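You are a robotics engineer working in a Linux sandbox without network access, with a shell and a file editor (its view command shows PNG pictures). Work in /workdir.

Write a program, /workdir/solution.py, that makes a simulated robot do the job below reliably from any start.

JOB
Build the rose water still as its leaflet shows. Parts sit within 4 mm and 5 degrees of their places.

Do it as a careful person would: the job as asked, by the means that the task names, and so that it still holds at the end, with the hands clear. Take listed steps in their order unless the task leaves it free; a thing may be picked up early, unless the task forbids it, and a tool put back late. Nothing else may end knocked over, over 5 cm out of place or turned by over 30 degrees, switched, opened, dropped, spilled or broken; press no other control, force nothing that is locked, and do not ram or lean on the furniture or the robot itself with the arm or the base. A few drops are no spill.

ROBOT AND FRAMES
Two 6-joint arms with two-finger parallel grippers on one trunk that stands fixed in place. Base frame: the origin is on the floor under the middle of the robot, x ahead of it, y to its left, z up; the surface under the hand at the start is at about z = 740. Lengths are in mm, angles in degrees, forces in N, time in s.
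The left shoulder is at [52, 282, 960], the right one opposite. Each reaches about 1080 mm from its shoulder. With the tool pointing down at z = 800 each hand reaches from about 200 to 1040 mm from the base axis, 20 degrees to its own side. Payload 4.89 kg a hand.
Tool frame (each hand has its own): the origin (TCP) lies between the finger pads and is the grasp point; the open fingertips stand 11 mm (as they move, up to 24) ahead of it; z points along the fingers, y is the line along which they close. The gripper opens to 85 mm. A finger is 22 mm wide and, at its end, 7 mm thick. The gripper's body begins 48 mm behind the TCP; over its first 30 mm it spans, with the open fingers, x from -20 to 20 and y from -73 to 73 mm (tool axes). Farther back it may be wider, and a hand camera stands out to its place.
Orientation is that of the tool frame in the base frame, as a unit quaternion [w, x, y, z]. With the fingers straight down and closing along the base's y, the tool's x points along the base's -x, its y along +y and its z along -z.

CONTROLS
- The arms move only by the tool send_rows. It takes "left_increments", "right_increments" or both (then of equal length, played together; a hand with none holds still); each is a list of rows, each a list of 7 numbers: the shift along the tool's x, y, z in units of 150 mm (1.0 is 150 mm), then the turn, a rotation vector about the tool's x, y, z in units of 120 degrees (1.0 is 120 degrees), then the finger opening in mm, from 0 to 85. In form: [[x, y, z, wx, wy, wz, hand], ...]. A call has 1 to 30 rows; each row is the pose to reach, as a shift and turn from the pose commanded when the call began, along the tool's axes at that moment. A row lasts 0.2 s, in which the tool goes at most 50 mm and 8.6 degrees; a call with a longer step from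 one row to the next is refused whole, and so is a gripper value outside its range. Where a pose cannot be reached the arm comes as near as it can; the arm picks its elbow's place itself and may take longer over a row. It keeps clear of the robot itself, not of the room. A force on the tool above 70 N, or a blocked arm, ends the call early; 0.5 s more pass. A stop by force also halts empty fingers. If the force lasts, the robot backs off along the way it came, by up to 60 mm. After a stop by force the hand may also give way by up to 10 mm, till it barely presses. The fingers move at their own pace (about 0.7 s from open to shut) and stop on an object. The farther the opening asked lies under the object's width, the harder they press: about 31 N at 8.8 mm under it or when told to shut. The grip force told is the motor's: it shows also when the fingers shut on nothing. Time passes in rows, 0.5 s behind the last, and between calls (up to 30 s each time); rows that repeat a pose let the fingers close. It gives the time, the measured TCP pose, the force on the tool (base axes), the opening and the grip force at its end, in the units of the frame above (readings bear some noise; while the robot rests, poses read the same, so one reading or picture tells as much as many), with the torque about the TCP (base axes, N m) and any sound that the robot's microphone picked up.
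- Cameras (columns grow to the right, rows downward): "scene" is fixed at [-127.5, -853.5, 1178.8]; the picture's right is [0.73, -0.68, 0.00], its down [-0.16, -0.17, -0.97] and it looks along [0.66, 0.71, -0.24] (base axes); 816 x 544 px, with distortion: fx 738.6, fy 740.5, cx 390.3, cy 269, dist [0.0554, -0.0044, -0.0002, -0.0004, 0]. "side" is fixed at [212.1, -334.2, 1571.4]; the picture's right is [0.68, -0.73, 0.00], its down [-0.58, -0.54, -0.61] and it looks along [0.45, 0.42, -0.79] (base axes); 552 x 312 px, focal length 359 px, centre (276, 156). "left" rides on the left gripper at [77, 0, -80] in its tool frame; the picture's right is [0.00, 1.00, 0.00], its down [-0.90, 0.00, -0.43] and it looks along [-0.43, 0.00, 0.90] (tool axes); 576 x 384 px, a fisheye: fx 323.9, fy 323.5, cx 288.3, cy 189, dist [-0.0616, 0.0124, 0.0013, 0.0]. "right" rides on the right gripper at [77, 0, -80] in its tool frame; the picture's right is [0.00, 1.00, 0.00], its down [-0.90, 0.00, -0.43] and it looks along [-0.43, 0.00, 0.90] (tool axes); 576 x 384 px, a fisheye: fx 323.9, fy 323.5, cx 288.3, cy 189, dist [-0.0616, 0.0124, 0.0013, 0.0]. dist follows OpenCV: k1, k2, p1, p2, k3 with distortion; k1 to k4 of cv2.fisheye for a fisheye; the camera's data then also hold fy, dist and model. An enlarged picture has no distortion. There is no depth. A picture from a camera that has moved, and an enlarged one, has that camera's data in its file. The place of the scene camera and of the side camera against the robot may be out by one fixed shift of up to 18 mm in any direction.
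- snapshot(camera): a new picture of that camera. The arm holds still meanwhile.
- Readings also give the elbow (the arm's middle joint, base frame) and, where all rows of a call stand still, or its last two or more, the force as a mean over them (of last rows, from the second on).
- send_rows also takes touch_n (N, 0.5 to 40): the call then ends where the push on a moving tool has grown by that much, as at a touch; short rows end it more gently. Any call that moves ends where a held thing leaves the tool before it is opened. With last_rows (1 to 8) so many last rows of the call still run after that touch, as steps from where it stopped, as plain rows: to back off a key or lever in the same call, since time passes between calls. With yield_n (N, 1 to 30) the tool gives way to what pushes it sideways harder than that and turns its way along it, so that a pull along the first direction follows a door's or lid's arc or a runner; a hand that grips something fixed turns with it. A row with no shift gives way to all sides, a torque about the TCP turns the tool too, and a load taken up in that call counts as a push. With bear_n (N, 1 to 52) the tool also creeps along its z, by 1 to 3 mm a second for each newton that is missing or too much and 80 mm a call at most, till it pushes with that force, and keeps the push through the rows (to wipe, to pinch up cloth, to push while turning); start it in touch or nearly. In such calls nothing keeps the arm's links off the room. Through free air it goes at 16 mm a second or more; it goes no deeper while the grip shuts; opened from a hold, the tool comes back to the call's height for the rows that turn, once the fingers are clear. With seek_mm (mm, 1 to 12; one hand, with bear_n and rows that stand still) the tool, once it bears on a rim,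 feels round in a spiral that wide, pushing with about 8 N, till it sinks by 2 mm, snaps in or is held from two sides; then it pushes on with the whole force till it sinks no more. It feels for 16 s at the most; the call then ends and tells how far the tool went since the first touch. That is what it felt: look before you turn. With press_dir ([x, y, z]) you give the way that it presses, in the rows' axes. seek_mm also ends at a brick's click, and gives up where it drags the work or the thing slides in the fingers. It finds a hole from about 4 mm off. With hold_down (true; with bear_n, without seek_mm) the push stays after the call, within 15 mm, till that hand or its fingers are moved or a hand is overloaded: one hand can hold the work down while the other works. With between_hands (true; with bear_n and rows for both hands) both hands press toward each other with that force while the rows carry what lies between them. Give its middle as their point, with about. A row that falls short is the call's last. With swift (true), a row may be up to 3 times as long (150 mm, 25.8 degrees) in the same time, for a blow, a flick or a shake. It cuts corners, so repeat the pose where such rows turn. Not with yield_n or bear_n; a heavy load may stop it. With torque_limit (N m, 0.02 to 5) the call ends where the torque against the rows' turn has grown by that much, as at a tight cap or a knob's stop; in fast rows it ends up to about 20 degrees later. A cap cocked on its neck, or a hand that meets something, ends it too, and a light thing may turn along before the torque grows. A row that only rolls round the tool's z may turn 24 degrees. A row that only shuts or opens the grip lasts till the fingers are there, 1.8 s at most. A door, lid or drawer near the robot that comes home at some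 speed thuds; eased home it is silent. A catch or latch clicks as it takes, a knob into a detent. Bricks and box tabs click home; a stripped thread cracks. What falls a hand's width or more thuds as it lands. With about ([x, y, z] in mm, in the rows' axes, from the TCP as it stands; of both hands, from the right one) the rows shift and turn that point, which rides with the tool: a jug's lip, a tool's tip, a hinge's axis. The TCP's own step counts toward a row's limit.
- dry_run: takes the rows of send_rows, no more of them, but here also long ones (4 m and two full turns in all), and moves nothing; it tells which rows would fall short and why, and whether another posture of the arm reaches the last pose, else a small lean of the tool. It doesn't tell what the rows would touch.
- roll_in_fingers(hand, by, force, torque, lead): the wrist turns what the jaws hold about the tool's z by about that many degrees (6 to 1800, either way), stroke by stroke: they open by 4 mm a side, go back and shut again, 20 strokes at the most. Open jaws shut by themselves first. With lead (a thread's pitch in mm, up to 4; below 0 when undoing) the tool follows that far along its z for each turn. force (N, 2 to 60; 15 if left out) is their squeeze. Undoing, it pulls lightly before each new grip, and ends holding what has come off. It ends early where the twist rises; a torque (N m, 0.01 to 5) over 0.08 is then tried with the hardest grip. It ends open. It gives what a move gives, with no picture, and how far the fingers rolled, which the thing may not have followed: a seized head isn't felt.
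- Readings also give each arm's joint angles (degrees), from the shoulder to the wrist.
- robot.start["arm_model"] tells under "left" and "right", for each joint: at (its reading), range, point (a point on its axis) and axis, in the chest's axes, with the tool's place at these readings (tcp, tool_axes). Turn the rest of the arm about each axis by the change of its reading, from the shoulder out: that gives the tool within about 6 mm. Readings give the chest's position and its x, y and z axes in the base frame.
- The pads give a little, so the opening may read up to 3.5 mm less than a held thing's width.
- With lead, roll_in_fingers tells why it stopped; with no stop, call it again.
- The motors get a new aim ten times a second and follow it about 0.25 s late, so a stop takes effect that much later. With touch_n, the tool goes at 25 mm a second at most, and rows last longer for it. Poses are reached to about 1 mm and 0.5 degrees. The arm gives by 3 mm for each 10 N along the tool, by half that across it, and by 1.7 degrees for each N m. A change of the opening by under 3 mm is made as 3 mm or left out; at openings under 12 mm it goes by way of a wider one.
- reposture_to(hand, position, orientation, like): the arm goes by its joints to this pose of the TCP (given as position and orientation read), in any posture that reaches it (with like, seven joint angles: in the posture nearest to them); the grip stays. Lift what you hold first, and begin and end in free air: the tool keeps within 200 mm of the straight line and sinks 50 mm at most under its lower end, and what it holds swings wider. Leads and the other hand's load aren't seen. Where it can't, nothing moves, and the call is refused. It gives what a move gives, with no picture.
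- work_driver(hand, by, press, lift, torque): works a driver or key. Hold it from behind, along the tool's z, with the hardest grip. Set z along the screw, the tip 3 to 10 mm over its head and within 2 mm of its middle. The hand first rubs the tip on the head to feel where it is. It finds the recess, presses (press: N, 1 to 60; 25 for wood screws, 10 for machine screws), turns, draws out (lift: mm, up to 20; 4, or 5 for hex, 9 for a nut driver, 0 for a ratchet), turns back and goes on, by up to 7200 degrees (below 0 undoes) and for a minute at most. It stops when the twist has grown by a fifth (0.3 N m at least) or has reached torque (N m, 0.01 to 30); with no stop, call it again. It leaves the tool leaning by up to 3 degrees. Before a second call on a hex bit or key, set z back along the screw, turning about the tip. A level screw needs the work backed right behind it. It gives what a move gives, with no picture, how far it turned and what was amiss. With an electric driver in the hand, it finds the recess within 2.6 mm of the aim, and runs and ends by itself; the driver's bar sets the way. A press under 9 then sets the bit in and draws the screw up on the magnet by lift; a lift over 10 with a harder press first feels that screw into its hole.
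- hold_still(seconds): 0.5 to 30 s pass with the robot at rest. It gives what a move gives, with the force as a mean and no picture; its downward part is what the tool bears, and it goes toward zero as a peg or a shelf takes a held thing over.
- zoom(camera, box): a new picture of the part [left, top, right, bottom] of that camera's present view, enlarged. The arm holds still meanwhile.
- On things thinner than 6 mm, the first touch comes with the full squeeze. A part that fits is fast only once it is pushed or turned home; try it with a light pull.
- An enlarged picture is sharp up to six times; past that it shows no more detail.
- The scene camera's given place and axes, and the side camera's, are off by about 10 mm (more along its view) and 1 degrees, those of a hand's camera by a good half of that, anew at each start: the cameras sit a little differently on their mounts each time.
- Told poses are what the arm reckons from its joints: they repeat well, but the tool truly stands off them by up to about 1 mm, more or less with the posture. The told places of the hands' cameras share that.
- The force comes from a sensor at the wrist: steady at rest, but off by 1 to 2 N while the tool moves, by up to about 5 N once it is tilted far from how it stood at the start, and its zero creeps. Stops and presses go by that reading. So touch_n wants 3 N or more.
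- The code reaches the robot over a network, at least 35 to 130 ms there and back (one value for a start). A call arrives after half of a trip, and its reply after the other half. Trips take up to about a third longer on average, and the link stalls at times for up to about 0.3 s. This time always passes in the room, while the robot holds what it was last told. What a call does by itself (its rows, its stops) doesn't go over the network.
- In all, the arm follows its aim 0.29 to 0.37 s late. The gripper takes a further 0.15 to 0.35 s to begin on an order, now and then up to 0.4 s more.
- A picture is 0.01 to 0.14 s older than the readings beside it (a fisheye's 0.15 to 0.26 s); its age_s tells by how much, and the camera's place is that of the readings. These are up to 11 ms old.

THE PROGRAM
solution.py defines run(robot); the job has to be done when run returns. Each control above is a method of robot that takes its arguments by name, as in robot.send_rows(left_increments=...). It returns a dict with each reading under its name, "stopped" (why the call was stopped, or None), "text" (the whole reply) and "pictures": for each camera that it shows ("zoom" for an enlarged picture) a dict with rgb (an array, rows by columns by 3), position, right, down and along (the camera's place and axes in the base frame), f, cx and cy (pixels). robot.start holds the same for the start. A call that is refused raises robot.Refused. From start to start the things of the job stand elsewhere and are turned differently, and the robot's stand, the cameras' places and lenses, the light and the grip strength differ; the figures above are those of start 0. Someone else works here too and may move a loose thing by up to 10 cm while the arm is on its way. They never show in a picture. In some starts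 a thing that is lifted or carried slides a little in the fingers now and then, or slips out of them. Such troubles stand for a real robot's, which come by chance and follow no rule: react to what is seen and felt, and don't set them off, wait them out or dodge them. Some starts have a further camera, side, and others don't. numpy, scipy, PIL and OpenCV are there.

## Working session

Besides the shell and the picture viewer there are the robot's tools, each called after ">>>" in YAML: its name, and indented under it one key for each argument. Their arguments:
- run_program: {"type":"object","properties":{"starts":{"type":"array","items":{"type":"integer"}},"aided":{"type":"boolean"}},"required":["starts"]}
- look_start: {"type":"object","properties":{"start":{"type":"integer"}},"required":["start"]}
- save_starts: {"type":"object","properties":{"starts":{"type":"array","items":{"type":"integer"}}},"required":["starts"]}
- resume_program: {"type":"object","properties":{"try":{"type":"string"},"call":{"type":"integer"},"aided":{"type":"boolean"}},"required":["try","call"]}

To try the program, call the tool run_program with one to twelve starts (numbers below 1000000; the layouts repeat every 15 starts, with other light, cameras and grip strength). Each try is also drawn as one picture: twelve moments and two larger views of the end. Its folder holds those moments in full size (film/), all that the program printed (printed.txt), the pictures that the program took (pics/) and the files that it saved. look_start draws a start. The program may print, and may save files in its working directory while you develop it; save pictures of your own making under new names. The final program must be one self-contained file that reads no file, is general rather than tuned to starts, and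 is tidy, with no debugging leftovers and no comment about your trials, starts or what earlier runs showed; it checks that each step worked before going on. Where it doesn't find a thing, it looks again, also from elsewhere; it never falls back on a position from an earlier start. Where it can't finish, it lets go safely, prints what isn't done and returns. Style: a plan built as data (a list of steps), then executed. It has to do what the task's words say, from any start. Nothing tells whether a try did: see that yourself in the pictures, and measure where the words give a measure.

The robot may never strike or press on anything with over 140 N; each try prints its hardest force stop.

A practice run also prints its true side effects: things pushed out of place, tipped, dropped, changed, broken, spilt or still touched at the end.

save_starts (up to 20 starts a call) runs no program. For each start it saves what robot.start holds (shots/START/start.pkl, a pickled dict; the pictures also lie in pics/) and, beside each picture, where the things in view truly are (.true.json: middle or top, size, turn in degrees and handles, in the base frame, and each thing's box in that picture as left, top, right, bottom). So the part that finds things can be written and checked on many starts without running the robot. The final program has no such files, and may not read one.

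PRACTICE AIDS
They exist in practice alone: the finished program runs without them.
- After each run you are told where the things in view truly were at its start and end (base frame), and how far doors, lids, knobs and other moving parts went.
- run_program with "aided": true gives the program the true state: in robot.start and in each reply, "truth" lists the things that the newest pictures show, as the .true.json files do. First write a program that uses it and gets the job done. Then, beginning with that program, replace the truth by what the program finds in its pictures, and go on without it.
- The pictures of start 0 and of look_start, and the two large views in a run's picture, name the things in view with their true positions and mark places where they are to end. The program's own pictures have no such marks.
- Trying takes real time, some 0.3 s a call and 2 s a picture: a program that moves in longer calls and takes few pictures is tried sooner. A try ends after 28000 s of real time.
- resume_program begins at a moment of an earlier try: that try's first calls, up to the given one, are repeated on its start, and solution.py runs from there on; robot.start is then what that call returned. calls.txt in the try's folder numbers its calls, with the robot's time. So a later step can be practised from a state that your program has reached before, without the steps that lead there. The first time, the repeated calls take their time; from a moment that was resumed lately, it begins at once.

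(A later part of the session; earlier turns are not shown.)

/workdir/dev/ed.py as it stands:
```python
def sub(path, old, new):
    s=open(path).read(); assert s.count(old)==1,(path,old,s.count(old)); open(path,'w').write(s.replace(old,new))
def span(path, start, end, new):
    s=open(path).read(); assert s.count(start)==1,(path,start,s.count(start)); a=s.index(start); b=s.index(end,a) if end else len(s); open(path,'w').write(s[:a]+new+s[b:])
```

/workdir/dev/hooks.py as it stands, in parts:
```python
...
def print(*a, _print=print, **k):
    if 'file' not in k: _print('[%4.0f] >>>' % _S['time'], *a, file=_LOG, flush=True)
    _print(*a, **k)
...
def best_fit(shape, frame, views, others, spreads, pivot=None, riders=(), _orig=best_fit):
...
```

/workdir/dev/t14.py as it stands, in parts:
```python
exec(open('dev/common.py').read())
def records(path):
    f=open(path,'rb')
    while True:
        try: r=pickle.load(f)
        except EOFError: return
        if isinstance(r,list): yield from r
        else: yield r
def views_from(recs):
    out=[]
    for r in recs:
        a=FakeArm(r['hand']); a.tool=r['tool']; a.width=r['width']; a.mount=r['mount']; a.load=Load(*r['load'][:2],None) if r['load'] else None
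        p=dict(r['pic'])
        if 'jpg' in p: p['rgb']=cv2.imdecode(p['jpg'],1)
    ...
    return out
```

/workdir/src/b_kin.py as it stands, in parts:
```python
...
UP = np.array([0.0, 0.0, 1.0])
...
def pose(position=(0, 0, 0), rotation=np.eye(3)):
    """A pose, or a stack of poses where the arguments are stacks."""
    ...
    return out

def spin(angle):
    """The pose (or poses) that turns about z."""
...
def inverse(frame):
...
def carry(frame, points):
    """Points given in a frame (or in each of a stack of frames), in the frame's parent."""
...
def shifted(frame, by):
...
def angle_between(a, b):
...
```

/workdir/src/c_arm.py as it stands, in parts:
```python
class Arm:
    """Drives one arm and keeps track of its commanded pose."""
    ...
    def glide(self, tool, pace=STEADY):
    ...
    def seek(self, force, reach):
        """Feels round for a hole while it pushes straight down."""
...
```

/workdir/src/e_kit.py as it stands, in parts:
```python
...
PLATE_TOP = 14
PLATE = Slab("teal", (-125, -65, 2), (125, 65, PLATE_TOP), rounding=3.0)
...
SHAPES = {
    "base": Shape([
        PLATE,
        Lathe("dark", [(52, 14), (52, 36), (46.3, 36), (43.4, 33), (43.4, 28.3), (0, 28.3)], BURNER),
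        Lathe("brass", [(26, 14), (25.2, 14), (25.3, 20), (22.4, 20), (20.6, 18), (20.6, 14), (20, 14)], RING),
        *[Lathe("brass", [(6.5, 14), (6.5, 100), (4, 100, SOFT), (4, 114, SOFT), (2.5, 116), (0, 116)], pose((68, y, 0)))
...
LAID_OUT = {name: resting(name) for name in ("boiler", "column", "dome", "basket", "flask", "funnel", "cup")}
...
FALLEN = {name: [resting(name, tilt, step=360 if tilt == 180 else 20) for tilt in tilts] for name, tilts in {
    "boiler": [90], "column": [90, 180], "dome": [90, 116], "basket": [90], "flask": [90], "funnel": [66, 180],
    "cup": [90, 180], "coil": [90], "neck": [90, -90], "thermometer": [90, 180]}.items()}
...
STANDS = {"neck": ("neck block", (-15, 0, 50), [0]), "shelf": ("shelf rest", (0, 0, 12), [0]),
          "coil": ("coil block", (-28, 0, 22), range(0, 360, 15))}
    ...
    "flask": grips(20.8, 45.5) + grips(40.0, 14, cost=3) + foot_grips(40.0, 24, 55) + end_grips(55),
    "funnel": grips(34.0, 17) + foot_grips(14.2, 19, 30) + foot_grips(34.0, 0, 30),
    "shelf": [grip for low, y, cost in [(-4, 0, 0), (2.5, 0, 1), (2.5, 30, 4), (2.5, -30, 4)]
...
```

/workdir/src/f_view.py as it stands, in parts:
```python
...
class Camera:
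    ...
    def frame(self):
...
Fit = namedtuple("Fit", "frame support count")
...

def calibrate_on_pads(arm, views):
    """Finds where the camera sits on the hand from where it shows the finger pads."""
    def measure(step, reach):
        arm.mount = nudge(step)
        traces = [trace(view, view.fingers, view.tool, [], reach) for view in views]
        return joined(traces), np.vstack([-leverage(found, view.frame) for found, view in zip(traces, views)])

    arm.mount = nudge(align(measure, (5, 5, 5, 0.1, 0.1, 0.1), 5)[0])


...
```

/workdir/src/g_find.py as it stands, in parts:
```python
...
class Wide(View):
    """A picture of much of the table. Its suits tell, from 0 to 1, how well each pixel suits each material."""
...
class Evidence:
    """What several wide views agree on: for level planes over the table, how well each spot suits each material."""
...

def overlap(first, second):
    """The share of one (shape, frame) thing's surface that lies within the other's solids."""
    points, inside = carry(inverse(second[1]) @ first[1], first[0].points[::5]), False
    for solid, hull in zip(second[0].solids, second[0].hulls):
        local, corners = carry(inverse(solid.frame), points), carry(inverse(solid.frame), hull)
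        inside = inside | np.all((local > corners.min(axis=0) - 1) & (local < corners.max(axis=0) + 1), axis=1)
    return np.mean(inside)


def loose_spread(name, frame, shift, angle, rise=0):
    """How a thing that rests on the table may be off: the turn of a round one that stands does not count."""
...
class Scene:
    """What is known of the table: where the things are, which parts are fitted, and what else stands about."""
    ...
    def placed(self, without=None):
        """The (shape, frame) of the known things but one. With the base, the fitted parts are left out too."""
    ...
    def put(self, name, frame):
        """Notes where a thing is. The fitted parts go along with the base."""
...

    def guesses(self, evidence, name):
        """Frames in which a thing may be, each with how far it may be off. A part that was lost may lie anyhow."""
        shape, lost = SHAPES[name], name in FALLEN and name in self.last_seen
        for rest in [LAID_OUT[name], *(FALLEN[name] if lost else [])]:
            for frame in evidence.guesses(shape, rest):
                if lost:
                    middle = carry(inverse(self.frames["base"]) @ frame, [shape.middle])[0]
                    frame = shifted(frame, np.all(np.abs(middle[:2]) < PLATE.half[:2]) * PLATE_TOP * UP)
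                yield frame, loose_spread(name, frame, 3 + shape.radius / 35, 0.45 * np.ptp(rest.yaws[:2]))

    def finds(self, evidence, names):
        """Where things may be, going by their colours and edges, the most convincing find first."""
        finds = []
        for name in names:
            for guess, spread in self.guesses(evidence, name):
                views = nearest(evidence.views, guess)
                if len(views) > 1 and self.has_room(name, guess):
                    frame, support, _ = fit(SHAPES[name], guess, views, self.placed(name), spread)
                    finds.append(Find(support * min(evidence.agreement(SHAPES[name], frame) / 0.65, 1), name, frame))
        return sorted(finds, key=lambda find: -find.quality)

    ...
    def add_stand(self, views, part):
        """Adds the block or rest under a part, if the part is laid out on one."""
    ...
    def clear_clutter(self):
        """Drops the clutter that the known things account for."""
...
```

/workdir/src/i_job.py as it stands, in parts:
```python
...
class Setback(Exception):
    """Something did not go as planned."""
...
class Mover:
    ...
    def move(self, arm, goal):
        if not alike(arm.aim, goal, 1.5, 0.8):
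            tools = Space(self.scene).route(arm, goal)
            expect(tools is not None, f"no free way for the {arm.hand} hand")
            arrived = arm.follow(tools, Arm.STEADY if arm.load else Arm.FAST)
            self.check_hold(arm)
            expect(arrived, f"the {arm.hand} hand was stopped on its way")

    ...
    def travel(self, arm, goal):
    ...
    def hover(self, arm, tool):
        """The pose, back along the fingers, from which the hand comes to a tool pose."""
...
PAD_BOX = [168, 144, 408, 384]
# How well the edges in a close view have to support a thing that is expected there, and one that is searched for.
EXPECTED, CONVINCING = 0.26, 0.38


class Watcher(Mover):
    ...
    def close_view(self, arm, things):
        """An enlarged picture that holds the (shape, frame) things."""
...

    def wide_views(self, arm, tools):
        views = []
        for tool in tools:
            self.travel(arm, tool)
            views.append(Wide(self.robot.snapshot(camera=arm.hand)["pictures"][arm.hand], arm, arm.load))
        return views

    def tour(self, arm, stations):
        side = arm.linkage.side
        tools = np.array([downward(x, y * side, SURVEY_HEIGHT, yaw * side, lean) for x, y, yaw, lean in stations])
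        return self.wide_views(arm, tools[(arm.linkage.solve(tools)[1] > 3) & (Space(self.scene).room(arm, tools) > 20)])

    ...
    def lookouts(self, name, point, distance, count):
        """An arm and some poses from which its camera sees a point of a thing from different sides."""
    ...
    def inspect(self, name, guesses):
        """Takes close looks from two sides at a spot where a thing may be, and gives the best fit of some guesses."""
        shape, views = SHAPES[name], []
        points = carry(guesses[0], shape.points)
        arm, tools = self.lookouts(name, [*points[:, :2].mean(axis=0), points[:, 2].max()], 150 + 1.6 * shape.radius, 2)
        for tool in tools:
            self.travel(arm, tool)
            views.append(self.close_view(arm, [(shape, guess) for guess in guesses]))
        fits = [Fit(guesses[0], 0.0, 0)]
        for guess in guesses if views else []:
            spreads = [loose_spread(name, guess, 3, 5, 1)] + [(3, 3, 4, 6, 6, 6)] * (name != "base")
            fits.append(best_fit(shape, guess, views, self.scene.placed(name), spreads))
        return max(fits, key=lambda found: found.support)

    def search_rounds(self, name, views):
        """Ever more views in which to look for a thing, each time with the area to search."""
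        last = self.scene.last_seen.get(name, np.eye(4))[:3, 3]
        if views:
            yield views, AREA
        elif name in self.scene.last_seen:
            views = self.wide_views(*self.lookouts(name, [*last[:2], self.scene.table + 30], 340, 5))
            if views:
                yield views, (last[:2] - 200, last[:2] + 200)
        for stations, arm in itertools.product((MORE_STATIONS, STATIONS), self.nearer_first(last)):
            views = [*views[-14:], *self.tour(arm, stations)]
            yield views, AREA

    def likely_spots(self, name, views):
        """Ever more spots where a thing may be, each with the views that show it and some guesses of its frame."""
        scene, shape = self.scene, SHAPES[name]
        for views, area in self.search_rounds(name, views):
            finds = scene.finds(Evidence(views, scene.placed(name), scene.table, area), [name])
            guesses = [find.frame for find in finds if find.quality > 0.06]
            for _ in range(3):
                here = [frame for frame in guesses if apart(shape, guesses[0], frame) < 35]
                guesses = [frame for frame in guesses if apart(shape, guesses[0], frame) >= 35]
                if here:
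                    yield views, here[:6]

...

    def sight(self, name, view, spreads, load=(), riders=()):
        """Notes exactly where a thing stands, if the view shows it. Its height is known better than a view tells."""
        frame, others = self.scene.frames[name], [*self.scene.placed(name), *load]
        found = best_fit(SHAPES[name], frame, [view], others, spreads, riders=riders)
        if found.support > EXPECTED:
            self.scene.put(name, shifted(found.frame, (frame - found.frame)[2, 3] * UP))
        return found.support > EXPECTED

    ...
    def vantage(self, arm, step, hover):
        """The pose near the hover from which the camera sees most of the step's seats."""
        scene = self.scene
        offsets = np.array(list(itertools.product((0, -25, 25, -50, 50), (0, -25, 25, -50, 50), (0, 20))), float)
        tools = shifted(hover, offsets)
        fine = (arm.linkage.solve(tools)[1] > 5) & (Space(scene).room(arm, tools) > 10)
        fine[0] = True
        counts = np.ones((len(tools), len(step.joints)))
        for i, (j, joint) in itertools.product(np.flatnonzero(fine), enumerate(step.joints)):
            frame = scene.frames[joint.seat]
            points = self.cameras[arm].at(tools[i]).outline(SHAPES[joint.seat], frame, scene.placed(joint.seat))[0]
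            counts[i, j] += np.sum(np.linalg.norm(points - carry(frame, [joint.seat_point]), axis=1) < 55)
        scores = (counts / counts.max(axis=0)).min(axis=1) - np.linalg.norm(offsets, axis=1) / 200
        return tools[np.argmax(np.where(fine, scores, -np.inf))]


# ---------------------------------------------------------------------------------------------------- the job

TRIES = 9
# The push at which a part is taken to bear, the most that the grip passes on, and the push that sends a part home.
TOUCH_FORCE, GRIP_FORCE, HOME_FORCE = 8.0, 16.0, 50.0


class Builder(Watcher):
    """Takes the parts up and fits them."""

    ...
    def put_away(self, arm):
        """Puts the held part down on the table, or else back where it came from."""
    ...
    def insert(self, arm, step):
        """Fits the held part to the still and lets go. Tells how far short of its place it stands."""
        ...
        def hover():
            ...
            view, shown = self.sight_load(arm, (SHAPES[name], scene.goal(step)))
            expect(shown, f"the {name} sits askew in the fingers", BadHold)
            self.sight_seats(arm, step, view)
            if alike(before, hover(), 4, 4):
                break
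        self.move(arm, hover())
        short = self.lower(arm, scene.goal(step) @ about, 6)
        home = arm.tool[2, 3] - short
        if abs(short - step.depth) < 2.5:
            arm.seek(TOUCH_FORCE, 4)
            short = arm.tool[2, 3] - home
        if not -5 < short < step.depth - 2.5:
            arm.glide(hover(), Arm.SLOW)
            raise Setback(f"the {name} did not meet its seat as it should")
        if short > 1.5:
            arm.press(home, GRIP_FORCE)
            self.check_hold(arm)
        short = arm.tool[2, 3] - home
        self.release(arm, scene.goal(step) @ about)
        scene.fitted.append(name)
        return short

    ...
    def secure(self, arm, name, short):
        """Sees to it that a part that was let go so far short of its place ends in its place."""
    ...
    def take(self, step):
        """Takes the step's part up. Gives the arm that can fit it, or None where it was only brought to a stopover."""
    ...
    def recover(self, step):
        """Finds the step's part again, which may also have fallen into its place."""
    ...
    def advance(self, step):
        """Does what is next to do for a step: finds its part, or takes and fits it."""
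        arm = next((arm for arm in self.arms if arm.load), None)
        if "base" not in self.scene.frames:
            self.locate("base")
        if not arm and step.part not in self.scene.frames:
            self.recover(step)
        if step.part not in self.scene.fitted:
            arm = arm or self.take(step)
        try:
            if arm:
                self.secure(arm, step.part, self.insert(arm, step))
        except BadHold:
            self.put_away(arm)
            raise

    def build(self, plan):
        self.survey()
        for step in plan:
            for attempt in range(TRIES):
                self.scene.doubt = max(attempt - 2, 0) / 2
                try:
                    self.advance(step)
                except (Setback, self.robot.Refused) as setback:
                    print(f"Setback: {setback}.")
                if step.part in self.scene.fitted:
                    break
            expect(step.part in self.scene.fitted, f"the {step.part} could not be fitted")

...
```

```bash
cd /workdir && sed -i 's/foot_grips(14.2, 19, 30)/foot_grips(14.2, 20, 30)/' src/e_kit.py && cat > dev/t26.py <<'E'
exec(open('dev/t14.py').read())
def climb(shape,frame,views,others,spreads):
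    found=Fit(frame,0.08,0); trail=[]
    while True:
        better=best_fit(shape,found.frame,views,others,spreads); trail.append(round(float(better.support),2))
        if better.support<found.support+0.02: return better,trail
        found=better
for p in sys.argv[1:]:
    k=0
    for r in records(f'runs/{p}/log.pkl'):
        if r['who']!='inspect' or r['name']=='base': continue
        k+=1
        if k>14: break
        v=views_from(r['views']); others=[(SHAPES[n],f) for n,f in r['others']]; name=r['name']; sh=SHAPES[name]; t0=time.time()
        e0=carry(r['frame'],[sh.middle])[0]-r['truth']['centre']
        if r['found'][1]>0.5: continue
        f,tr=climb(sh,r['frame'],v,others,[loose_spread(name,r['frame'],3,5,1),(3,3,4,6,6,6),(8,8,3,10,10,20)])
        print(p[-6:],r['n'],name[:6],'was %.2f'%r['found'][1],e0.round(),tr,(carry(f.frame,[sh.middle])[0]-r['truth']['centre']).round(),'tilt %.0f/%d'%(angle_between(f.frame[:3,2],UP),r['truth']['tilt']),'%.0fs'%(time.time()-t0),flush=True)
E
(python3 dev/t26.py 016_start7 016_start3 016_start5 > /tmp/a.txt &  python3 dev/t26.py 016_start4 > /tmp/b.txt; wait); cat /tmp/a.txt /tmp/b.txt
```

```text
start7 3 boiler was 0.04 [ 21. -47.  85.] [0.04] [ 22. -49.  85.] tilt 0/0 1s
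start7 40 dome was 0.00 [-11.  35. 168.] [0.0] [-11.  35. 168.] tilt 0/118 0s
start7 42 dome was 0.30 [11. 14.  0.] [0.3, 0.3] [12. 17.  1.] tilt 116/118 1s
start3 8 flask was 0.07 [233. 382. 175.] [0.07] [235. 387. 174.] tilt 30/90 1s
start3 11 flask was 0.14 [-6.  5. -1.] [0.14, 0.14] [-4.  3. -0.] tilt 90/90 1s
start3 15 flask was 0.10 [ 255. 1035.   -1.] [0.1] [ 257. 1039.   -0.] tilt 90/90 1s
start3 20 flask was 0.05 [ 4. 43. -1.] [0.15, 0.2, 0.2] [-7. 19.  4.] tilt 90/90 1s
start3 24 flask was 0.29 [-13.   9.  -1.] [0.29, 0.29] [-12.   9.   0.] tilt 90/90 1s
start3 28 flask was 0.09 [ 255. 1035.   -1.] [0.09] [ 255. 1035.   -1.] tilt 90/90 0s
start3 33 flask was 0.07 [ 250. 1084.    7.] [0.07] [ 254. 1086.    7.] tilt 0/90 0s
start3 36 flask was 0.29 [-7.  5. -1.] [0.43, 0.44] [ 0. -0.  1.] tilt 89/90 1s
start3 40 flask was 0.10 [ 255. 1035.   -1.] [0.1, 0.11] [ 254. 1036.   -0.] tilt 90/90 1s
start3 45 flask was 0.07 [ 257. 1075.   -1.] [0.07] [ 251. 1077.   -0.] tilt 90/90 0s
start3 50 flask was 0.44 [ 1.  0. -1.] [0.44, 0.45] [1. 0. 0.] tilt 90/90 1s
start3 67 funnel was 0.07 [ 1.  5. -1.] [0.07] [ 6.  1. -0.] tilt 16/16 0s
start5 8 flask was 0.00 [-63.   1.  -3.] [0.0] [-65.   1.  -3.] tilt 0/0 0s
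start5 17 flask was 0.10 [ 80.  28. 148.] [0.1, 0.1] [ 85.  26. 148.] tilt 19/90 1s
start5 19 flask was 0.43 [-0.  1. -2.] [0.43, 0.43] [-1.  0. -0.] tilt 90/90 1s
start5 31 column was 0.08 [ -9.  20. 125.] [0.08] [-13.  16. 125.] tilt 0/0 0s
start5 53 basket was 0.01 [ -4.   2. 179.] [0.01] [ -4.   1. 179.] tilt 0/0 0s
start4 3 boiler was 0.07 [-14. -82.  87.] [0.07] [-17. -82.  88.] tilt 23/0 0s
start4 44 dome was 0.01 [-57. 107.  65.] [0.01] [-57. 105.  65.] tilt 17/118 0s
start4 84 thermo was 0.02 [-212.  -60.  160.] [0.02] [-210.  -59.  160.] tilt 80/90 0s
start4 86 thermo was 0.16 [-15.  -6.  -6.] [0.16, 0.26, 0.6, 0.59] [ 0. -0.  1.] tilt 90/90 1s
start4 92 thermo was 0.05 [-402.  163.   -6.] [0.05] [-400.  164.   -7.] tilt 71/90 0s
start4 96 thermo was 0.12 [-101.  945.   -6.] [0.12, 0.13] [-103.  944.   -7.] tilt 71/90 0s
start4 103 thermo was 0.14 [-322.  854.   -6.] [0.14, 0.13] [-324.  856.   -6.] tilt 71/90 1s
start4 106 thermo was 0.07 [-90. 934.  -6.] [0.07] [-84. 932.  -6.] tilt 71/90 0s
start4 109 thermo was 0.14 [-244.  165.   -6.] [0.14, 0.16] [-244.  167.   -6.] tilt 71/90 1s
start4 110 thermo was 0.19 [-338.  857.   10.] [0.19, 0.19] [-337.  862.    7.] tilt 176/90 1s
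start4 113 thermo was 0.13 [-331.  784.   -6.] [0.13, 0.14] [-331.  788.   -7.] tilt 71/90 1s
start4 116 thermo was 0.11 [-318.  942.   -6.] [0.11, 0.12] [-316.  947.  -12.] tilt 71/90 1s
```

```bash
cd /workdir && python3 - <<'E'
exec(open('dev/ed.py').read())
sub('src/f_view.py','def calibrate_on_pads(','''def climb(shape, found, views, others):
    """Fits a shape anew in all directions, from where the last fit left it, for as long as that gains support."""
    while True:
        better = best_fit(shape, found.frame, views, others, [(3, 3, 4, 6, 6, 6), (8, 8, 3, 10, 10, 20)])
        if better.support < found.support + 0.02:
            return found
        found = better


def calibrate_on_pads(''')
span('src/g_find.py','    def guesses(self, evidence, name):','    def finds(','''    def rests(self, name):
        """The ways in which a thing may rest. A part that was lost may have fallen."""
        return [LAID_OUT[name], *(FALLEN.get(name, []) if name in self.last_seen else [])]

    def grounded(self, name, frame):
        """A frame on the table, lifted onto the still's plate if a part there would be over it."""
        if name in FALLEN and "base" in self.frames:
            middle = carry(inverse(self.frames["base"]) @ frame, [SHAPES[name].middle])[0]
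            return shifted(frame, np.all(np.abs(middle[:2]) < PLATE.half[:2]) * PLATE_TOP * UP)
        return frame

    def guesses(self, evidence, name):
        """Frames in which a thing may be, each with how far it may be off."""
        for rest in self.rests(name):
            for frame in evidence.guesses(SHAPES[name], rest):
                shift, angle = 3 + SHAPES[name].radius / 35, 0.45 * np.ptp(rest.yaws[:2])
                yield self.grounded(name, frame), loose_spread(name, frame, shift, angle)

    def frames_at(self, name, spot):
        """The frames in which a thing may rest with its bulk over a spot (x, y)."""
        return [self.grounded(name, pose([*spot, self.table]) @ spin(yaw) @ pose([*-bulk(name, rest.frame), 0]) @ rest.frame)
                for rest in self.rests(name) for yaw in rest.yaws]

''')
sub('src/g_find.py','def overlap(first, second):','''def bulk(name, frame):
    """The spot (x, y) over which most of a thing is."""
    return carry(frame, SHAPES[name].points)[:, :2].mean(axis=0)


def overlap(first, second):''')
span('src/i_job.py','    def wide_views(','    def tour(','''    def visits(self, arm, tools):
        """Stops at each of some poses that the hand gets to."""
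        for tool in tools:
            with contextlib.suppress(Setback):
                self.travel(arm, tool)
                yield tool

    def wide_views(self, arm, tools):
        return [Wide(self.robot.snapshot(camera=arm.hand)["pictures"][arm.hand], arm, arm.load)
                for _ in self.visits(arm, tools)]

''')
span('src/i_job.py','        shape, views = SHAPES[name], []','    def search_rounds','''        shape, others, first = SHAPES[name], self.scene.placed(name), guesses[0]
        top = [*bulk(name, first), carry(first, shape.points)[:, 2].max()]
        arm, tools = self.lookouts(name, top, 150 + 1.6 * shape.radius, 2)
        views = [self.close_view(arm, [(shape, guess) for guess in guesses]) for _ in self.visits(arm, tools)]
        if not views:
            return Fit(first, 0.0, 0)
        fits = [best_fit(shape, guess, views, others, [loose_spread(name, guess, size, size, 1) for size in (3, 8)])
                for guess in guesses]
        fits.sort(key=lambda found: -found.support)
        if name != "base":
            fits = [climb(shape, found, views, others) for found in fits[:3]]
        return max(fits, key=lambda found: found.support)

''')
span('src/i_job.py','        scene, shape = self.scene, SHAPES[name]\n        for views, area','    def sight(','''        scene = self.scene
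        for views, area in self.search_rounds(name, views):
            finds = scene.finds(Evidence(views, scene.placed(name), scene.table, area), [name])
            frames = [find.frame for find in finds if find.quality > 0.06]
            for _ in range(3):
                if frames:
                    spot = bulk(name, frames[0])
                    yield views, [frames[0], *scene.frames_at(name, spot)]
                    frames = [frame for frame in frames if np.linalg.norm(bulk(name, frame) - spot) > 20]

    def locate(self, name, views=(), hints=()):
        """Looks closely at the frames hinted at, and then at each likely spot, till a thing is found."""
        for views, guesses in itertools.chain([((), [hint]) for hint in hints], self.likely_spots(name, views)):
            found = self.inspect(name, guesses)
            if found.support > (EXPECTED if name == "base" else CONVINCING if views else SURE):
                self.scene.put(name, found.frame)
                if name in STANDS:
                    self.scene.add_stand(views, name)
                self.scene.clear_clutter()
                return
        raise Setback(f"the {name} is nowhere to be seen")

''')
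sub('src/i_job.py','''# How well the edges in a close view have to support a thing that is expected there, and one that is searched for.
EXPECTED, CONVINCING = 0.26, 0.38
''','''# How well the edges in a close view have to support a thing that is expected there, the best of the ways in which
# it may rest, and a mere guess.
EXPECTED, CONVINCING, SURE = 0.28, 0.37, 0.48
''')
sub('src/i_job.py','''f"no free way for the {arm.hand} hand")''','''f"no free way for the {arm.hand} hand", BadHold)''')
span('src/i_job.py','        if abs(short - step.depth) < 2.5:','        if short > 1.5:\n            arm.press','''        if abs(short - step.depth - 0.5) < 2:
            arm.seek(TOUCH_FORCE, 4)
            short = arm.tool[2, 3] - home
        if not -5 < short < step.depth - 1.5:
            arm.glide(hover(), Arm.SLOW)
            raise Setback(f"the {name} did not meet its seat as it should")
''')
span('src/i_job.py','        arm = next((arm for arm in self.arms if arm.load), None)','    def build(','''        if "base" not in self.scene.frames:
            self.locate("base")
        arm = next((arm for arm in self.arms if arm.load), None)
        if not arm and step.part not in self.scene.frames:
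            self.recover(step)
        if step.part not in self.scene.fitted:
            arm = arm or self.take(step)
        try:
            if arm:
                self.secure(arm, step.part, self.insert(arm, step))
        except Setback as setback:
            if arm.load and (isinstance(setback, BadHold) or self.scene.doubt):
                self.put_away(arm)
            raise

''')
sub('src/i_job.py','HOME_FORCE = 8.0, 16.0, 50.0','HOME_FORCE = 8.0, 16.0, 47.0')
E
cat > dev/t26.py <<'E'
exec(open('dev/t14.py').read())
for p in sys.argv[1:]:
    k=0; sc=None
    for r in records(f'runs/{p}/log.pkl'):
        if r['who']=='finds': sc=Scene(); sc.__dict__.update(r['scene'])
        if r['who']!='inspect' or r['name']=='base' or sc is None: continue
        name=r['name']; shape=SHAPES[name]; t0=time.time()
        e0=carry(r['frame'],[shape.middle])[0]-r['truth']['centre']
        if abs(e0[2])>20 or name not in sc.last_seen: continue
        k+=1
        if k>12: break
        views=views_from(r['views']); others=[(SHAPES[n],f) for n,f in r['others']]
        guesses=[r['frame'],*sc.frames_at(name,bulk(name,r['frame']))]
        fits = [best_fit(shape, guess, views, others, [loose_spread(name, guess, size, size, 1) for size in (3, 8)]) for guess in guesses]
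        fits.sort(key=lambda found: -found.support); s0=[f.support for f in fits[:3]]
        fits = [climb(shape, found, views, others) for found in fits[:3]]; f=max(fits,key=lambda f:f.support)
        print(p[-6:],r['n'],name[:6],'was %.2f'%r['found'][1],e0.round(),np.array(s0),np.array([f.support for f in fits]),(carry(f.frame,[shape.middle])[0]-r['truth']['centre']).round(),'tilt %.0f/%d'%(angle_between(f.frame[:3,2],UP),r['truth']['tilt']),'%.0fs'%(time.time()-t0),flush=True)
E
(python3 dev/t26.py 016_start3 016_start5 > /tmp/a.txt &  python3 dev/t26.py 016_start4 016_start7 > /tmp/b.txt; wait); cat /tmp/a.txt /tmp/b.txt
```

```text
start3 11 flask was 0.14 [-6.  5. -1.] [0.47 0.47 0.46] [0.47 0.47 0.46] [1. 0. 0.] tilt 90/90 7s
start3 15 flask was 0.10 [ 255. 1035.   -1.] [0.13 0.12 0.11] [0.13 0.12 0.11] [ 254. 1044.    7.] tilt 0/90 7s
start3 20 flask was 0.05 [ 4. 43. -1.] [0.15 0.14 0.13] [0.22 0.14 0.13] [-1. 15.  5.] tilt 86/90 7s
start3 24 flask was 0.29 [-13.   9.  -1.] [0.43 0.42 0.29] [0.46 0.45 0.29] [1. 0. 0.] tilt 89/90 7s
start3 28 flask was 0.09 [ 255. 1035.   -1.] [0.14 0.11 0.11] [0.14 0.11 0.11] [ 260. 1047.    0.] tilt 90/90 6s
start3 33 flask was 0.07 [ 250. 1084.    7.] [0.1  0.1  0.09] [0.15 0.14 0.09] [ 259. 1088.   -1.] tilt 91/90 7s
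start3 36 flask was 0.29 [-7.  5. -1.] [0.46 0.45 0.45] [0.46 0.45 0.45] [1. 0. 1.] tilt 90/90 7s
start3 40 flask was 0.10 [ 255. 1035.   -1.] [0.15 0.11 0.11] [0.15 0.11 0.14] [ 259. 1050.   -0.] tilt 90/90 7s
start3 45 flask was 0.07 [ 257. 1075.   -1.] [0.12 0.12 0.09] [0.12 0.12 0.12] [ 258. 1072.   -0.] tilt 90/90 7s
start3 50 flask was 0.44 [ 1.  0. -1.] [0.46 0.45 0.45] [0.46 0.45 0.45] [1. 0. 0.] tilt 90/90 6s
start5 10 flask was 0.57 [ 0. -0. -3.] [0.57 0.57 0.19] [0.57 0.57 0.19] [-0.  0. -0.] tilt 0/0 6s
start5 19 flask was 0.43 [-0.  1. -2.] [0.43 0.43 0.42] [0.43 0.43 0.42] [-1.  0. -0.] tilt 90/90 7s
start5 33 column was 0.63 [-0.  0. -2.] [0.63 0.63 0.32] [0.63 0.63 0.4 ] [-1.  0. -1.] tilt 0/0 7s
start5 55 basket was 0.76 [ 1. -1. -2.] [0.76 0.76 0.15] [0.76 0.76 0.15] [ 0. -1. -1.] tilt 0/0 6s
start4 5 boiler was 0.55 [ 1. -1. -1.] [0.55 0.55 0.14] [0.55 0.55 0.16] [ 0. -0. -0.] tilt 0/0 7s
start4 46 dome was 0.64 [-0. -0. -0.] [0.52 0.51 0.49] [0.64 0.64 0.64] [ 0. -1.  0.] tilt 118/118 11s
start4 86 thermo was 0.16 [-15.  -6.  -6.] [0.6  0.59 0.42] [0.6  0.59 0.59] [ 0. -0.  1.] tilt 90/90 10s
start4 92 thermo was 0.05 [-402.  163.   -6.] [0.13 0.13 0.1 ] [0.13 0.17 0.1 ] [-386.  181.   10.] tilt 179/90 11s
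start4 96 thermo was 0.12 [-101.  945.   -6.] [0.18 0.15 0.13] [0.18 0.2  0.13] [-89. 926.  12.] tilt 178/90 9s
start4 103 thermo was 0.14 [-322.  854.   -6.] [0.15 0.14 0.13] [0.15 0.14 0.13] [-332.  863.    9.] tilt 180/90 10s
start4 106 thermo was 0.07 [-90. 934.  -6.] [0.15 0.14 0.12] [0.15 0.14 0.12] [-109.  941.   -1.] tilt 90/90 10s
start4 109 thermo was 0.14 [-244.  165.   -6.] [0.19 0.16 0.15] [0.24 0.24 0.15] [-243.  156.   11.] tilt 88/90 11s
start4 110 thermo was 0.19 [-338.  857.   10.] [0.15 0.15 0.15] [0.15 0.15 0.15] [-338.  871.   10.] tilt 180/90 10s
start4 113 thermo was 0.13 [-331.  784.   -6.] [0.15 0.15 0.14] [0.15 0.15 0.14] [-351.  788.   -1.] tilt 90/90 7s
start4 116 thermo was 0.11 [-318.  942.   -6.] [0.17 0.15 0.14] [0.17 0.15 0.16] [-334.  965.   -7.] tilt 71/90 6s
start4 119 thermo was 0.10 [-326.  873.   -6.] [0.15 0.15 0.14] [0.15 0.17 0.14] [-337.  863.    7.] tilt 176/90 6s
start7 5 boiler was 0.65 [ 1. -0. -0.] [0.65 0.65 0.13] [0.65 0.65 0.17] [ 1.  0. -0.] tilt 0/0 4s
start7 42 dome was 0.30 [11. 14.  0.] [0.55 0.55 0.3 ] [0.63 0.62 0.3 ] [ 1. -0.  0.] tilt 117/118 6s
start7 49 dome was 0.63 [ 1. -2.  0.] [0.54 0.54 0.54] [0.63 0.63 0.63] [ 1. -0.  1.] tilt 117/118 6s
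start7 55 dome was 0.63 [ 1. -0.  1.] [0.63 0.56 0.56] [0.63 0.63 0.63] [ 1. -0.  1.] tilt 117/118 6s
start7 56 dome was 0.60 [ 1. -0.  1.] [0.6  0.54 0.54] [0.6  0.61 0.61] [ 1. -0.  1.] tilt 117/118 6s
start7 57 dome was 0.60 [ 1. -0.  1.] [0.6  0.54 0.54] [0.6 0.6 0.6] [ 1. -0.  0.] tilt 117/118 6s
start7 58 dome was 0.59 [ 1. -0.  0.] [0.6  0.52 0.27] [0.6  0.59 0.27] [ 1. -0.  0.] tilt 117/118 6s
start7 59 dome was 0.61 [ 1. -0.  0.] [0.61 0.54 0.28] [0.61 0.61 0.61] [ 1. -0.  1.] tilt 117/118 7s
start7 60 dome was 0.62 [ 1. -0.  1.] [0.62 0.54 0.54] [0.62 0.62 0.62] [ 1. -0.  1.] tilt 117/118 6s
start7 61 dome was 0.61 [ 1. -0.  1.] [0.61 0.55 0.55] [0.61 0.63 0.63] [ 1. -0.  1.] tilt 117/118 6s
```

```bash
cd /workdir; ls; wc -l src/*.py; ls dev; ls runs 2>/dev/null | tail; df -h /workdir | tail -1
```

```text
data
dev
old
pics
runs
shots
solution.py
src
start0
tools_truth.py
   16 src/a_head.py
  135 src/b_kin.py
  114 src/c_arm.py
  201 src/d_shapes.py
  176 src/e_kit.py
  251 src/f_view.py
  271 src/g_find.py
  211 src/h_plan.py
  503 src/i_job.py
 1878 total
ba.py
build.sh
cal.pkl
collect1.py
collect2.py
collect3.py
common.py
ed.py
ex1.py
ex2.py
h_cfg.py
h_drop.py
h_miss.py
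hooks.py
kin0.py
layouts.py
leaf.json
leaf.py
mkdata.py
mont.py
prof.py
prof2.py
stats.py
sumr.sh
t.py
t1.py
t10.py
t11.py
t12.py
t13.py
t14.py
t15.py
t16.py
t17.py
t18.py
t19.py
t2.py
t20.py
t21.py
t22.py
t23.py
t24.py
t25.py
t26.py
t3.py
t4.py
t5.py
t6.py
t7.py
t8.py
t9.py
truth.py
xy.pkl
015_start22
015_start24
016_start0
016_start1
016_start2
016_start3
016_start4
016_start5
016_start6
016_start7
/dev/vda        252G  5.6G   76G   7% /
```

```bash
cd /workdir; cat src/a_head.py src/b_kin.py src/c_arm.py
```

```text
"""Build the rose water still with two arms, guided by the hand cameras.

Lengths are in mm. Angles are in degrees unless a name says otherwise. A pose is a 4 x 4 matrix in the base frame.
"""
import contextlib
import copy
import functools
import itertools
from collections import namedtuple

import cv2
import numpy as np
from scipy import ndimage, optimize
from scipy.spatial import cKDTree
from scipy.spatial.transform import Rotation


# ---------------------------------------------------------------------------------------------------- poses

UP = np.array([0.0, 0.0, 1.0])


def unit(v):
    v = np.asarray(v, float)
    return v / np.maximum(np.linalg.norm(v, axis=-1, keepdims=True), 1e-9)


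def turn(vector):
    """The rotation matrix (or matrices) of a rotation vector in degrees."""
    return Rotation.from_rotvec(np.asarray(vector, float), degrees=True).as_matrix()


def turn_vector(matrix):
    return Rotation.from_matrix(matrix).as_rotvec(degrees=True)


def pose(position=(0, 0, 0), rotation=np.eye(3)):
    """A pose, or a stack of poses where the arguments are stacks."""
    position, rotation = np.asarray(position, float), np.asarray(rotation, float)
    out = np.zeros(np.broadcast_shapes(position.shape[:-1], rotation.shape[:-2]) + (4, 4))
    out[..., :3, :3], out[..., :3, 3], out[..., 3, 3] = rotation, position, 1
    return out


def spin(angle):
    """The pose (or poses) that turns about z."""
    return pose(rotation=turn(np.multiply.outer(angle, UP)))


def inverse(frame):
    back = np.swapaxes(frame[..., :3, :3], -1, -2)
    return pose(-(back @ frame[..., :3, 3:])[..., 0], back)


def carry(frame, points):
    """Points given in a frame (or in each of a stack of frames), in the frame's parent."""
    return np.asarray(points, float) @ np.swapaxes(frame[..., :3, :3], -1, -2) + frame[..., None, :3, 3]


def shifted(frame, by):
    return pose(frame[..., :3, 3] + by, frame[..., :3, :3])


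def frame_from(position, z, y):
    """The pose with this z axis whose y axis is nearest to the one given."""
    z = unit(z)
    x = unit(np.cross(y, z))
    return pose(position, np.stack(np.broadcast_arrays(x, np.cross(z, x), z), axis=-1))


def heading(frame):
    return np.degrees(np.arctan2(frame[1, 0], frame[0, 0]))


def angle_between(a, b):
    return np.degrees(np.arccos(np.clip(np.sum(unit(a) * unit(b), axis=-1), -1, 1)))


def alike(first, second, distance, angle):
    """Whether two poses are within a distance and an angle of each other."""
    step = inverse(first) @ second
    return np.linalg.norm(step[:3, 3]) < distance and np.linalg.norm(turn_vector(step[:3, :3])) < angle


def sweep(start, end, step=12.0, step_angle=4.0, long_way=False):
    """Poses after start up to end: a straight line, a turn about the vertical and the least tilt that remains."""
    x, y, z, w = Rotation.from_matrix(end[:3, :3] @ start[:3, :3].T).as_quat()
    twist = (np.degrees(2 * np.arctan2(z, w)) + 180) % 360 - 180
    if long_way:
        twist -= np.copysign(360, twist)
    tilt = turn_vector(turn(-twist * UP) @ end[:3, :3] @ start[:3, :3].T)
    way = end[:3, 3] - start[:3, 3]
    count = int(np.ceil(max(np.linalg.norm(way) / step, np.hypot(twist, np.linalg.norm(tilt)) / step_angle, 1)))
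    share = np.arange(1, count + 1)[:, None] / count
    return pose(start[:3, 3] + share * way, turn(share * twist * UP) @ turn(share * tilt) @ start[:3, :3])


# ---------------------------------------------------------------------------------------------------- the arms

class Linkage:
    """The kinematics of one arm in its elbow-up posture, measured off the robot's own arm model."""

    JOINT_MARGIN = 2.0
    SHOULDER_LIFT = -45.0, 112.0
    ELBOW_BEND = 8.0, 152.0
    WRIST_LEAN = 22.0, 158.0

    def __init__(self, start, hand):
        model = start["arm_model"][hand]
        point, axis = np.array(model["point"]), np.array(model["axis"])
        self.side = 1 if hand == "left" else -1
        self.root = point[0] + np.array(start["chest position"])
        self.upper = np.linalg.norm(np.cross(point[3] - point[1], axis[1]))
        self.fore = np.linalg.norm(np.cross(point[4] - point[3], axis[1]))
        self.offset = abs((point[5] - point[0]) @ axis[1])
        self.wrist = abs((point[6] - point[5]) @ axis[5])
        self.reach = abs((np.array(model["tcp"]) - point[5]) @ axis[6])
        self.limits = np.array(model["range"], float)[[0, 1, 3, 4, 5, 6]]
        self.limits[[1, 2, 4]] = self.SHOULDER_LIFT, self.ELBOW_BEND, self.WRIST_LEAN

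    def solve(self, tools):
        """For a stack of tool poses: the joint angles, the least room to a joint limit, and the joints' places."""
        x, z = tools[:, :3, 0], tools[:, :3, 2]
        centre = tools[:, :3, 3] - self.reach * z
        way = centre - self.root
        sideways = np.clip(self.offset / np.hypot(way[:, 0], way[:, 1]), -1, 1)
        swing = np.arctan2(way[:, 1], way[:, 0]) + self.side * np.arcsin(sideways)
        ahead = np.stack([np.cos(swing), np.sin(swing), 0 * swing], axis=1)
        across = np.cross(UP, ahead)
        link = unit(np.cross(z, across))
        way = way - self.wrist * link
        far, high = np.sum(way * ahead, axis=1), way[:, 2]
        cosine = (far ** 2 + high ** 2 - self.upper ** 2 - self.fore ** 2) / (2 * self.upper * self.fore)
        bend = np.arccos(np.clip(cosine, -1, 1))
        lift = np.arctan2(far, high) - np.arctan2(self.fore * np.sin(bend), self.upper + self.fore * np.cos(bend))
        pitch = lift + bend + np.arctan2(link[:, 2], np.sum(link * ahead, axis=1))
        pitch = (pitch + np.radians(77)) % (2 * np.pi) - np.radians(77)
        lean = np.arccos(np.clip(-self.side * np.sum(z * across, axis=1), -1, 1))
        roll = self.side * np.arctan2(np.sum(np.cross(link, x) * z, axis=1), -np.sum(link * x, axis=1))
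        angles = np.degrees(np.stack([-self.side * swing, lift, bend, pitch, lean, roll], axis=1))
        room = np.minimum(angles - self.limits[:, 0], self.limits[:, 1] - angles).min(axis=1) - self.JOINT_MARGIN
        elbow = self.root + self.upper * (np.sin(lift)[:, None] * ahead + np.cos(lift)[:, None] * UP)
        knuckle = centre - self.wrist * link
        places = np.stack([elbow, knuckle + self.side * self.offset * across, knuckle, centre], axis=1)
        return angles, room, places

    def follows(self, tools):
        """Whether the arm, standing at the first of these poses, can go through the others one after the other."""
        angles, room, _ = self.solve(tools)
        return room[1:].min() > min(room[0], 0) and np.abs(np.diff(angles, axis=0)).max() < 25


class Arm:
    """Drives one arm and keeps track of its commanded pose."""

    FAST, STEADY, SLOW = (44.0, 8.0), (28.0, 6.0), (10.0, 2.5)

    def __init__(self, robot, hand):
        self.robot, self.hand = robot, hand
        self.linkage = Linkage(robot.start, hand)
        self.reading = robot.start
        self.aim = self.tool
        self.opening = 85.0
        self.mount = np.eye(4)
        self.load = None

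    @property
    def tool(self):
        w, x, y, z = self.reading[self.hand + "_orientation"]
        return pose(self.reading[self.hand + "_position"], Rotation.from_quat([x, y, z, w]).as_matrix())

    @property
    def width(self):
        return float(np.clip(self.reading[self.hand + "_width"], 0, 85))

    @property
    def force(self):
        return np.array(self.reading[self.hand + "_contact_force"], float)

    def play(self, tools, rest, **options):
        """Plays the poses as the rows of one call and tells whether it ran to its end."""
        steps = inverse(self.aim) @ tools
        rows = np.column_stack([steps[:, :3, 3] / 150, turn_vector(steps[:, :3, :3]) / 120,
                                np.full(len(steps), self.opening)]).tolist()
        self.reading = self.robot.send_rows(**{self.hand + "_increments": rows + rows[-1:] * rest}, **options)
        self.aim = self.tool if self.reading["stopped"] else tools[-1]
        return not self.reading["stopped"]

    def send(self, tools):
        """Plays the poses in free air, makes up a small miss, and tells whether the hand got to the last of them."""
        goal = tools[-1]
        for _ in range(2):
            if not self.play(tools, 2):
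                return False
            if not self.is_at(goal, 1.2, 0.7):
                self.rest()
            if self.is_at(goal, 2.0, 1.0) or not self.is_at(goal, 15.0, 5.0):
                break
            tools = sweep(self.aim, goal, 5.0, 2.0)
        return self.is_at(goal, 3.5, 1.5)

    def rest(self):
        self.reading = self.robot.hold_still(seconds=0.6)
        self.aim = self.tool

    def is_at(self, tool, distance, angle):
        return alike(tool, self.tool, distance, angle)

    def follow(self, tools, pace):
        """Goes along closely spaced poses, starting and ending gently."""
        tools = np.concatenate([self.aim[None], tools])
        steps = inverse(tools[:-1]) @ tools[1:]
        cost = np.maximum(np.linalg.norm(steps[:, :3, 3], axis=1) / pace[0],
                          np.linalg.norm(turn_vector(steps[:, :3, :3]), axis=1) / pace[1])
        done = np.concatenate([[0], np.cumsum(cost + 1e-6)])
        calls = int(np.ceil(done[-1] / 22))
        for call in range(calls):
            speeds = next(s for s in map(self.ramp, itertools.count(1)) if s.sum() >= done[-1] / calls)
            at = np.interp((call + np.cumsum(speeds) / speeds.sum()) * done[-1] / calls, done, np.arange(len(done)))
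            index = np.minimum(at.astype(int), len(steps) - 1)
            share = (at - index)[:, None]
            part = pose(share * steps[index, :3, 3], turn(share * turn_vector(steps[index, :3, :3])))
            if not self.send(tools[index] @ part):
                return False
        return True

    @staticmethod
    def ramp(count):
        rows = np.arange(count)
        return np.minimum(0.3 * (1 + np.minimum(rows, rows[::-1])), 1)

    def glide(self, tool, pace=STEADY):
        return self.follow(sweep(self.aim, tool), pace)

    def feel(self, tool, step=4.0, force=4.0, start=None):
        """Goes straight to a pose but stops at a touch; tells whether it got there."""
        tools = sweep(self.aim if start is None else start, tool, step, 2.0)
        return all(self.play(tools[i:i + 28], 1, touch_n=force) for i in range(0, len(tools), 28))

    def press(self, height, force):
        """Pushes straight down, ever harder, till the TCP is at a height or the force is reached, and lets off."""
        idle = self.force
        while self.tool[2, 3] > height and (self.force - idle)[2] < force and self.tool[2, 3] - self.aim[2, 3] < force:
            give = np.clip(0.12 * (self.force - idle), -1, 1)
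            if not self.play(shifted(self.aim, (give[0], give[1], -2.0))[None], 1):
                break
        self.let_off()

    def seek(self, force, reach):
        """Feels round for a hole while it pushes straight down."""
        self.play(self.aim[None], 2, bear_n=force, seek_mm=reach, press_dir=(-self.aim[2, :3]).tolist())
        self.rest()

    def let_off(self):
        """Takes the aim back to where the hand stands."""
        lead = self.tool[:3, 3] - self.aim[:3, 3]
        if np.linalg.norm(lead) > 1:
            self.play(sweep(self.aim, shifted(self.aim, lead), 6.0), 1)

    def set_opening(self, opening):
        opening = float(np.clip(opening, 0, 85))
        if opening != self.opening:
            self.opening = opening
            self.play(self.aim[None], 3)
```

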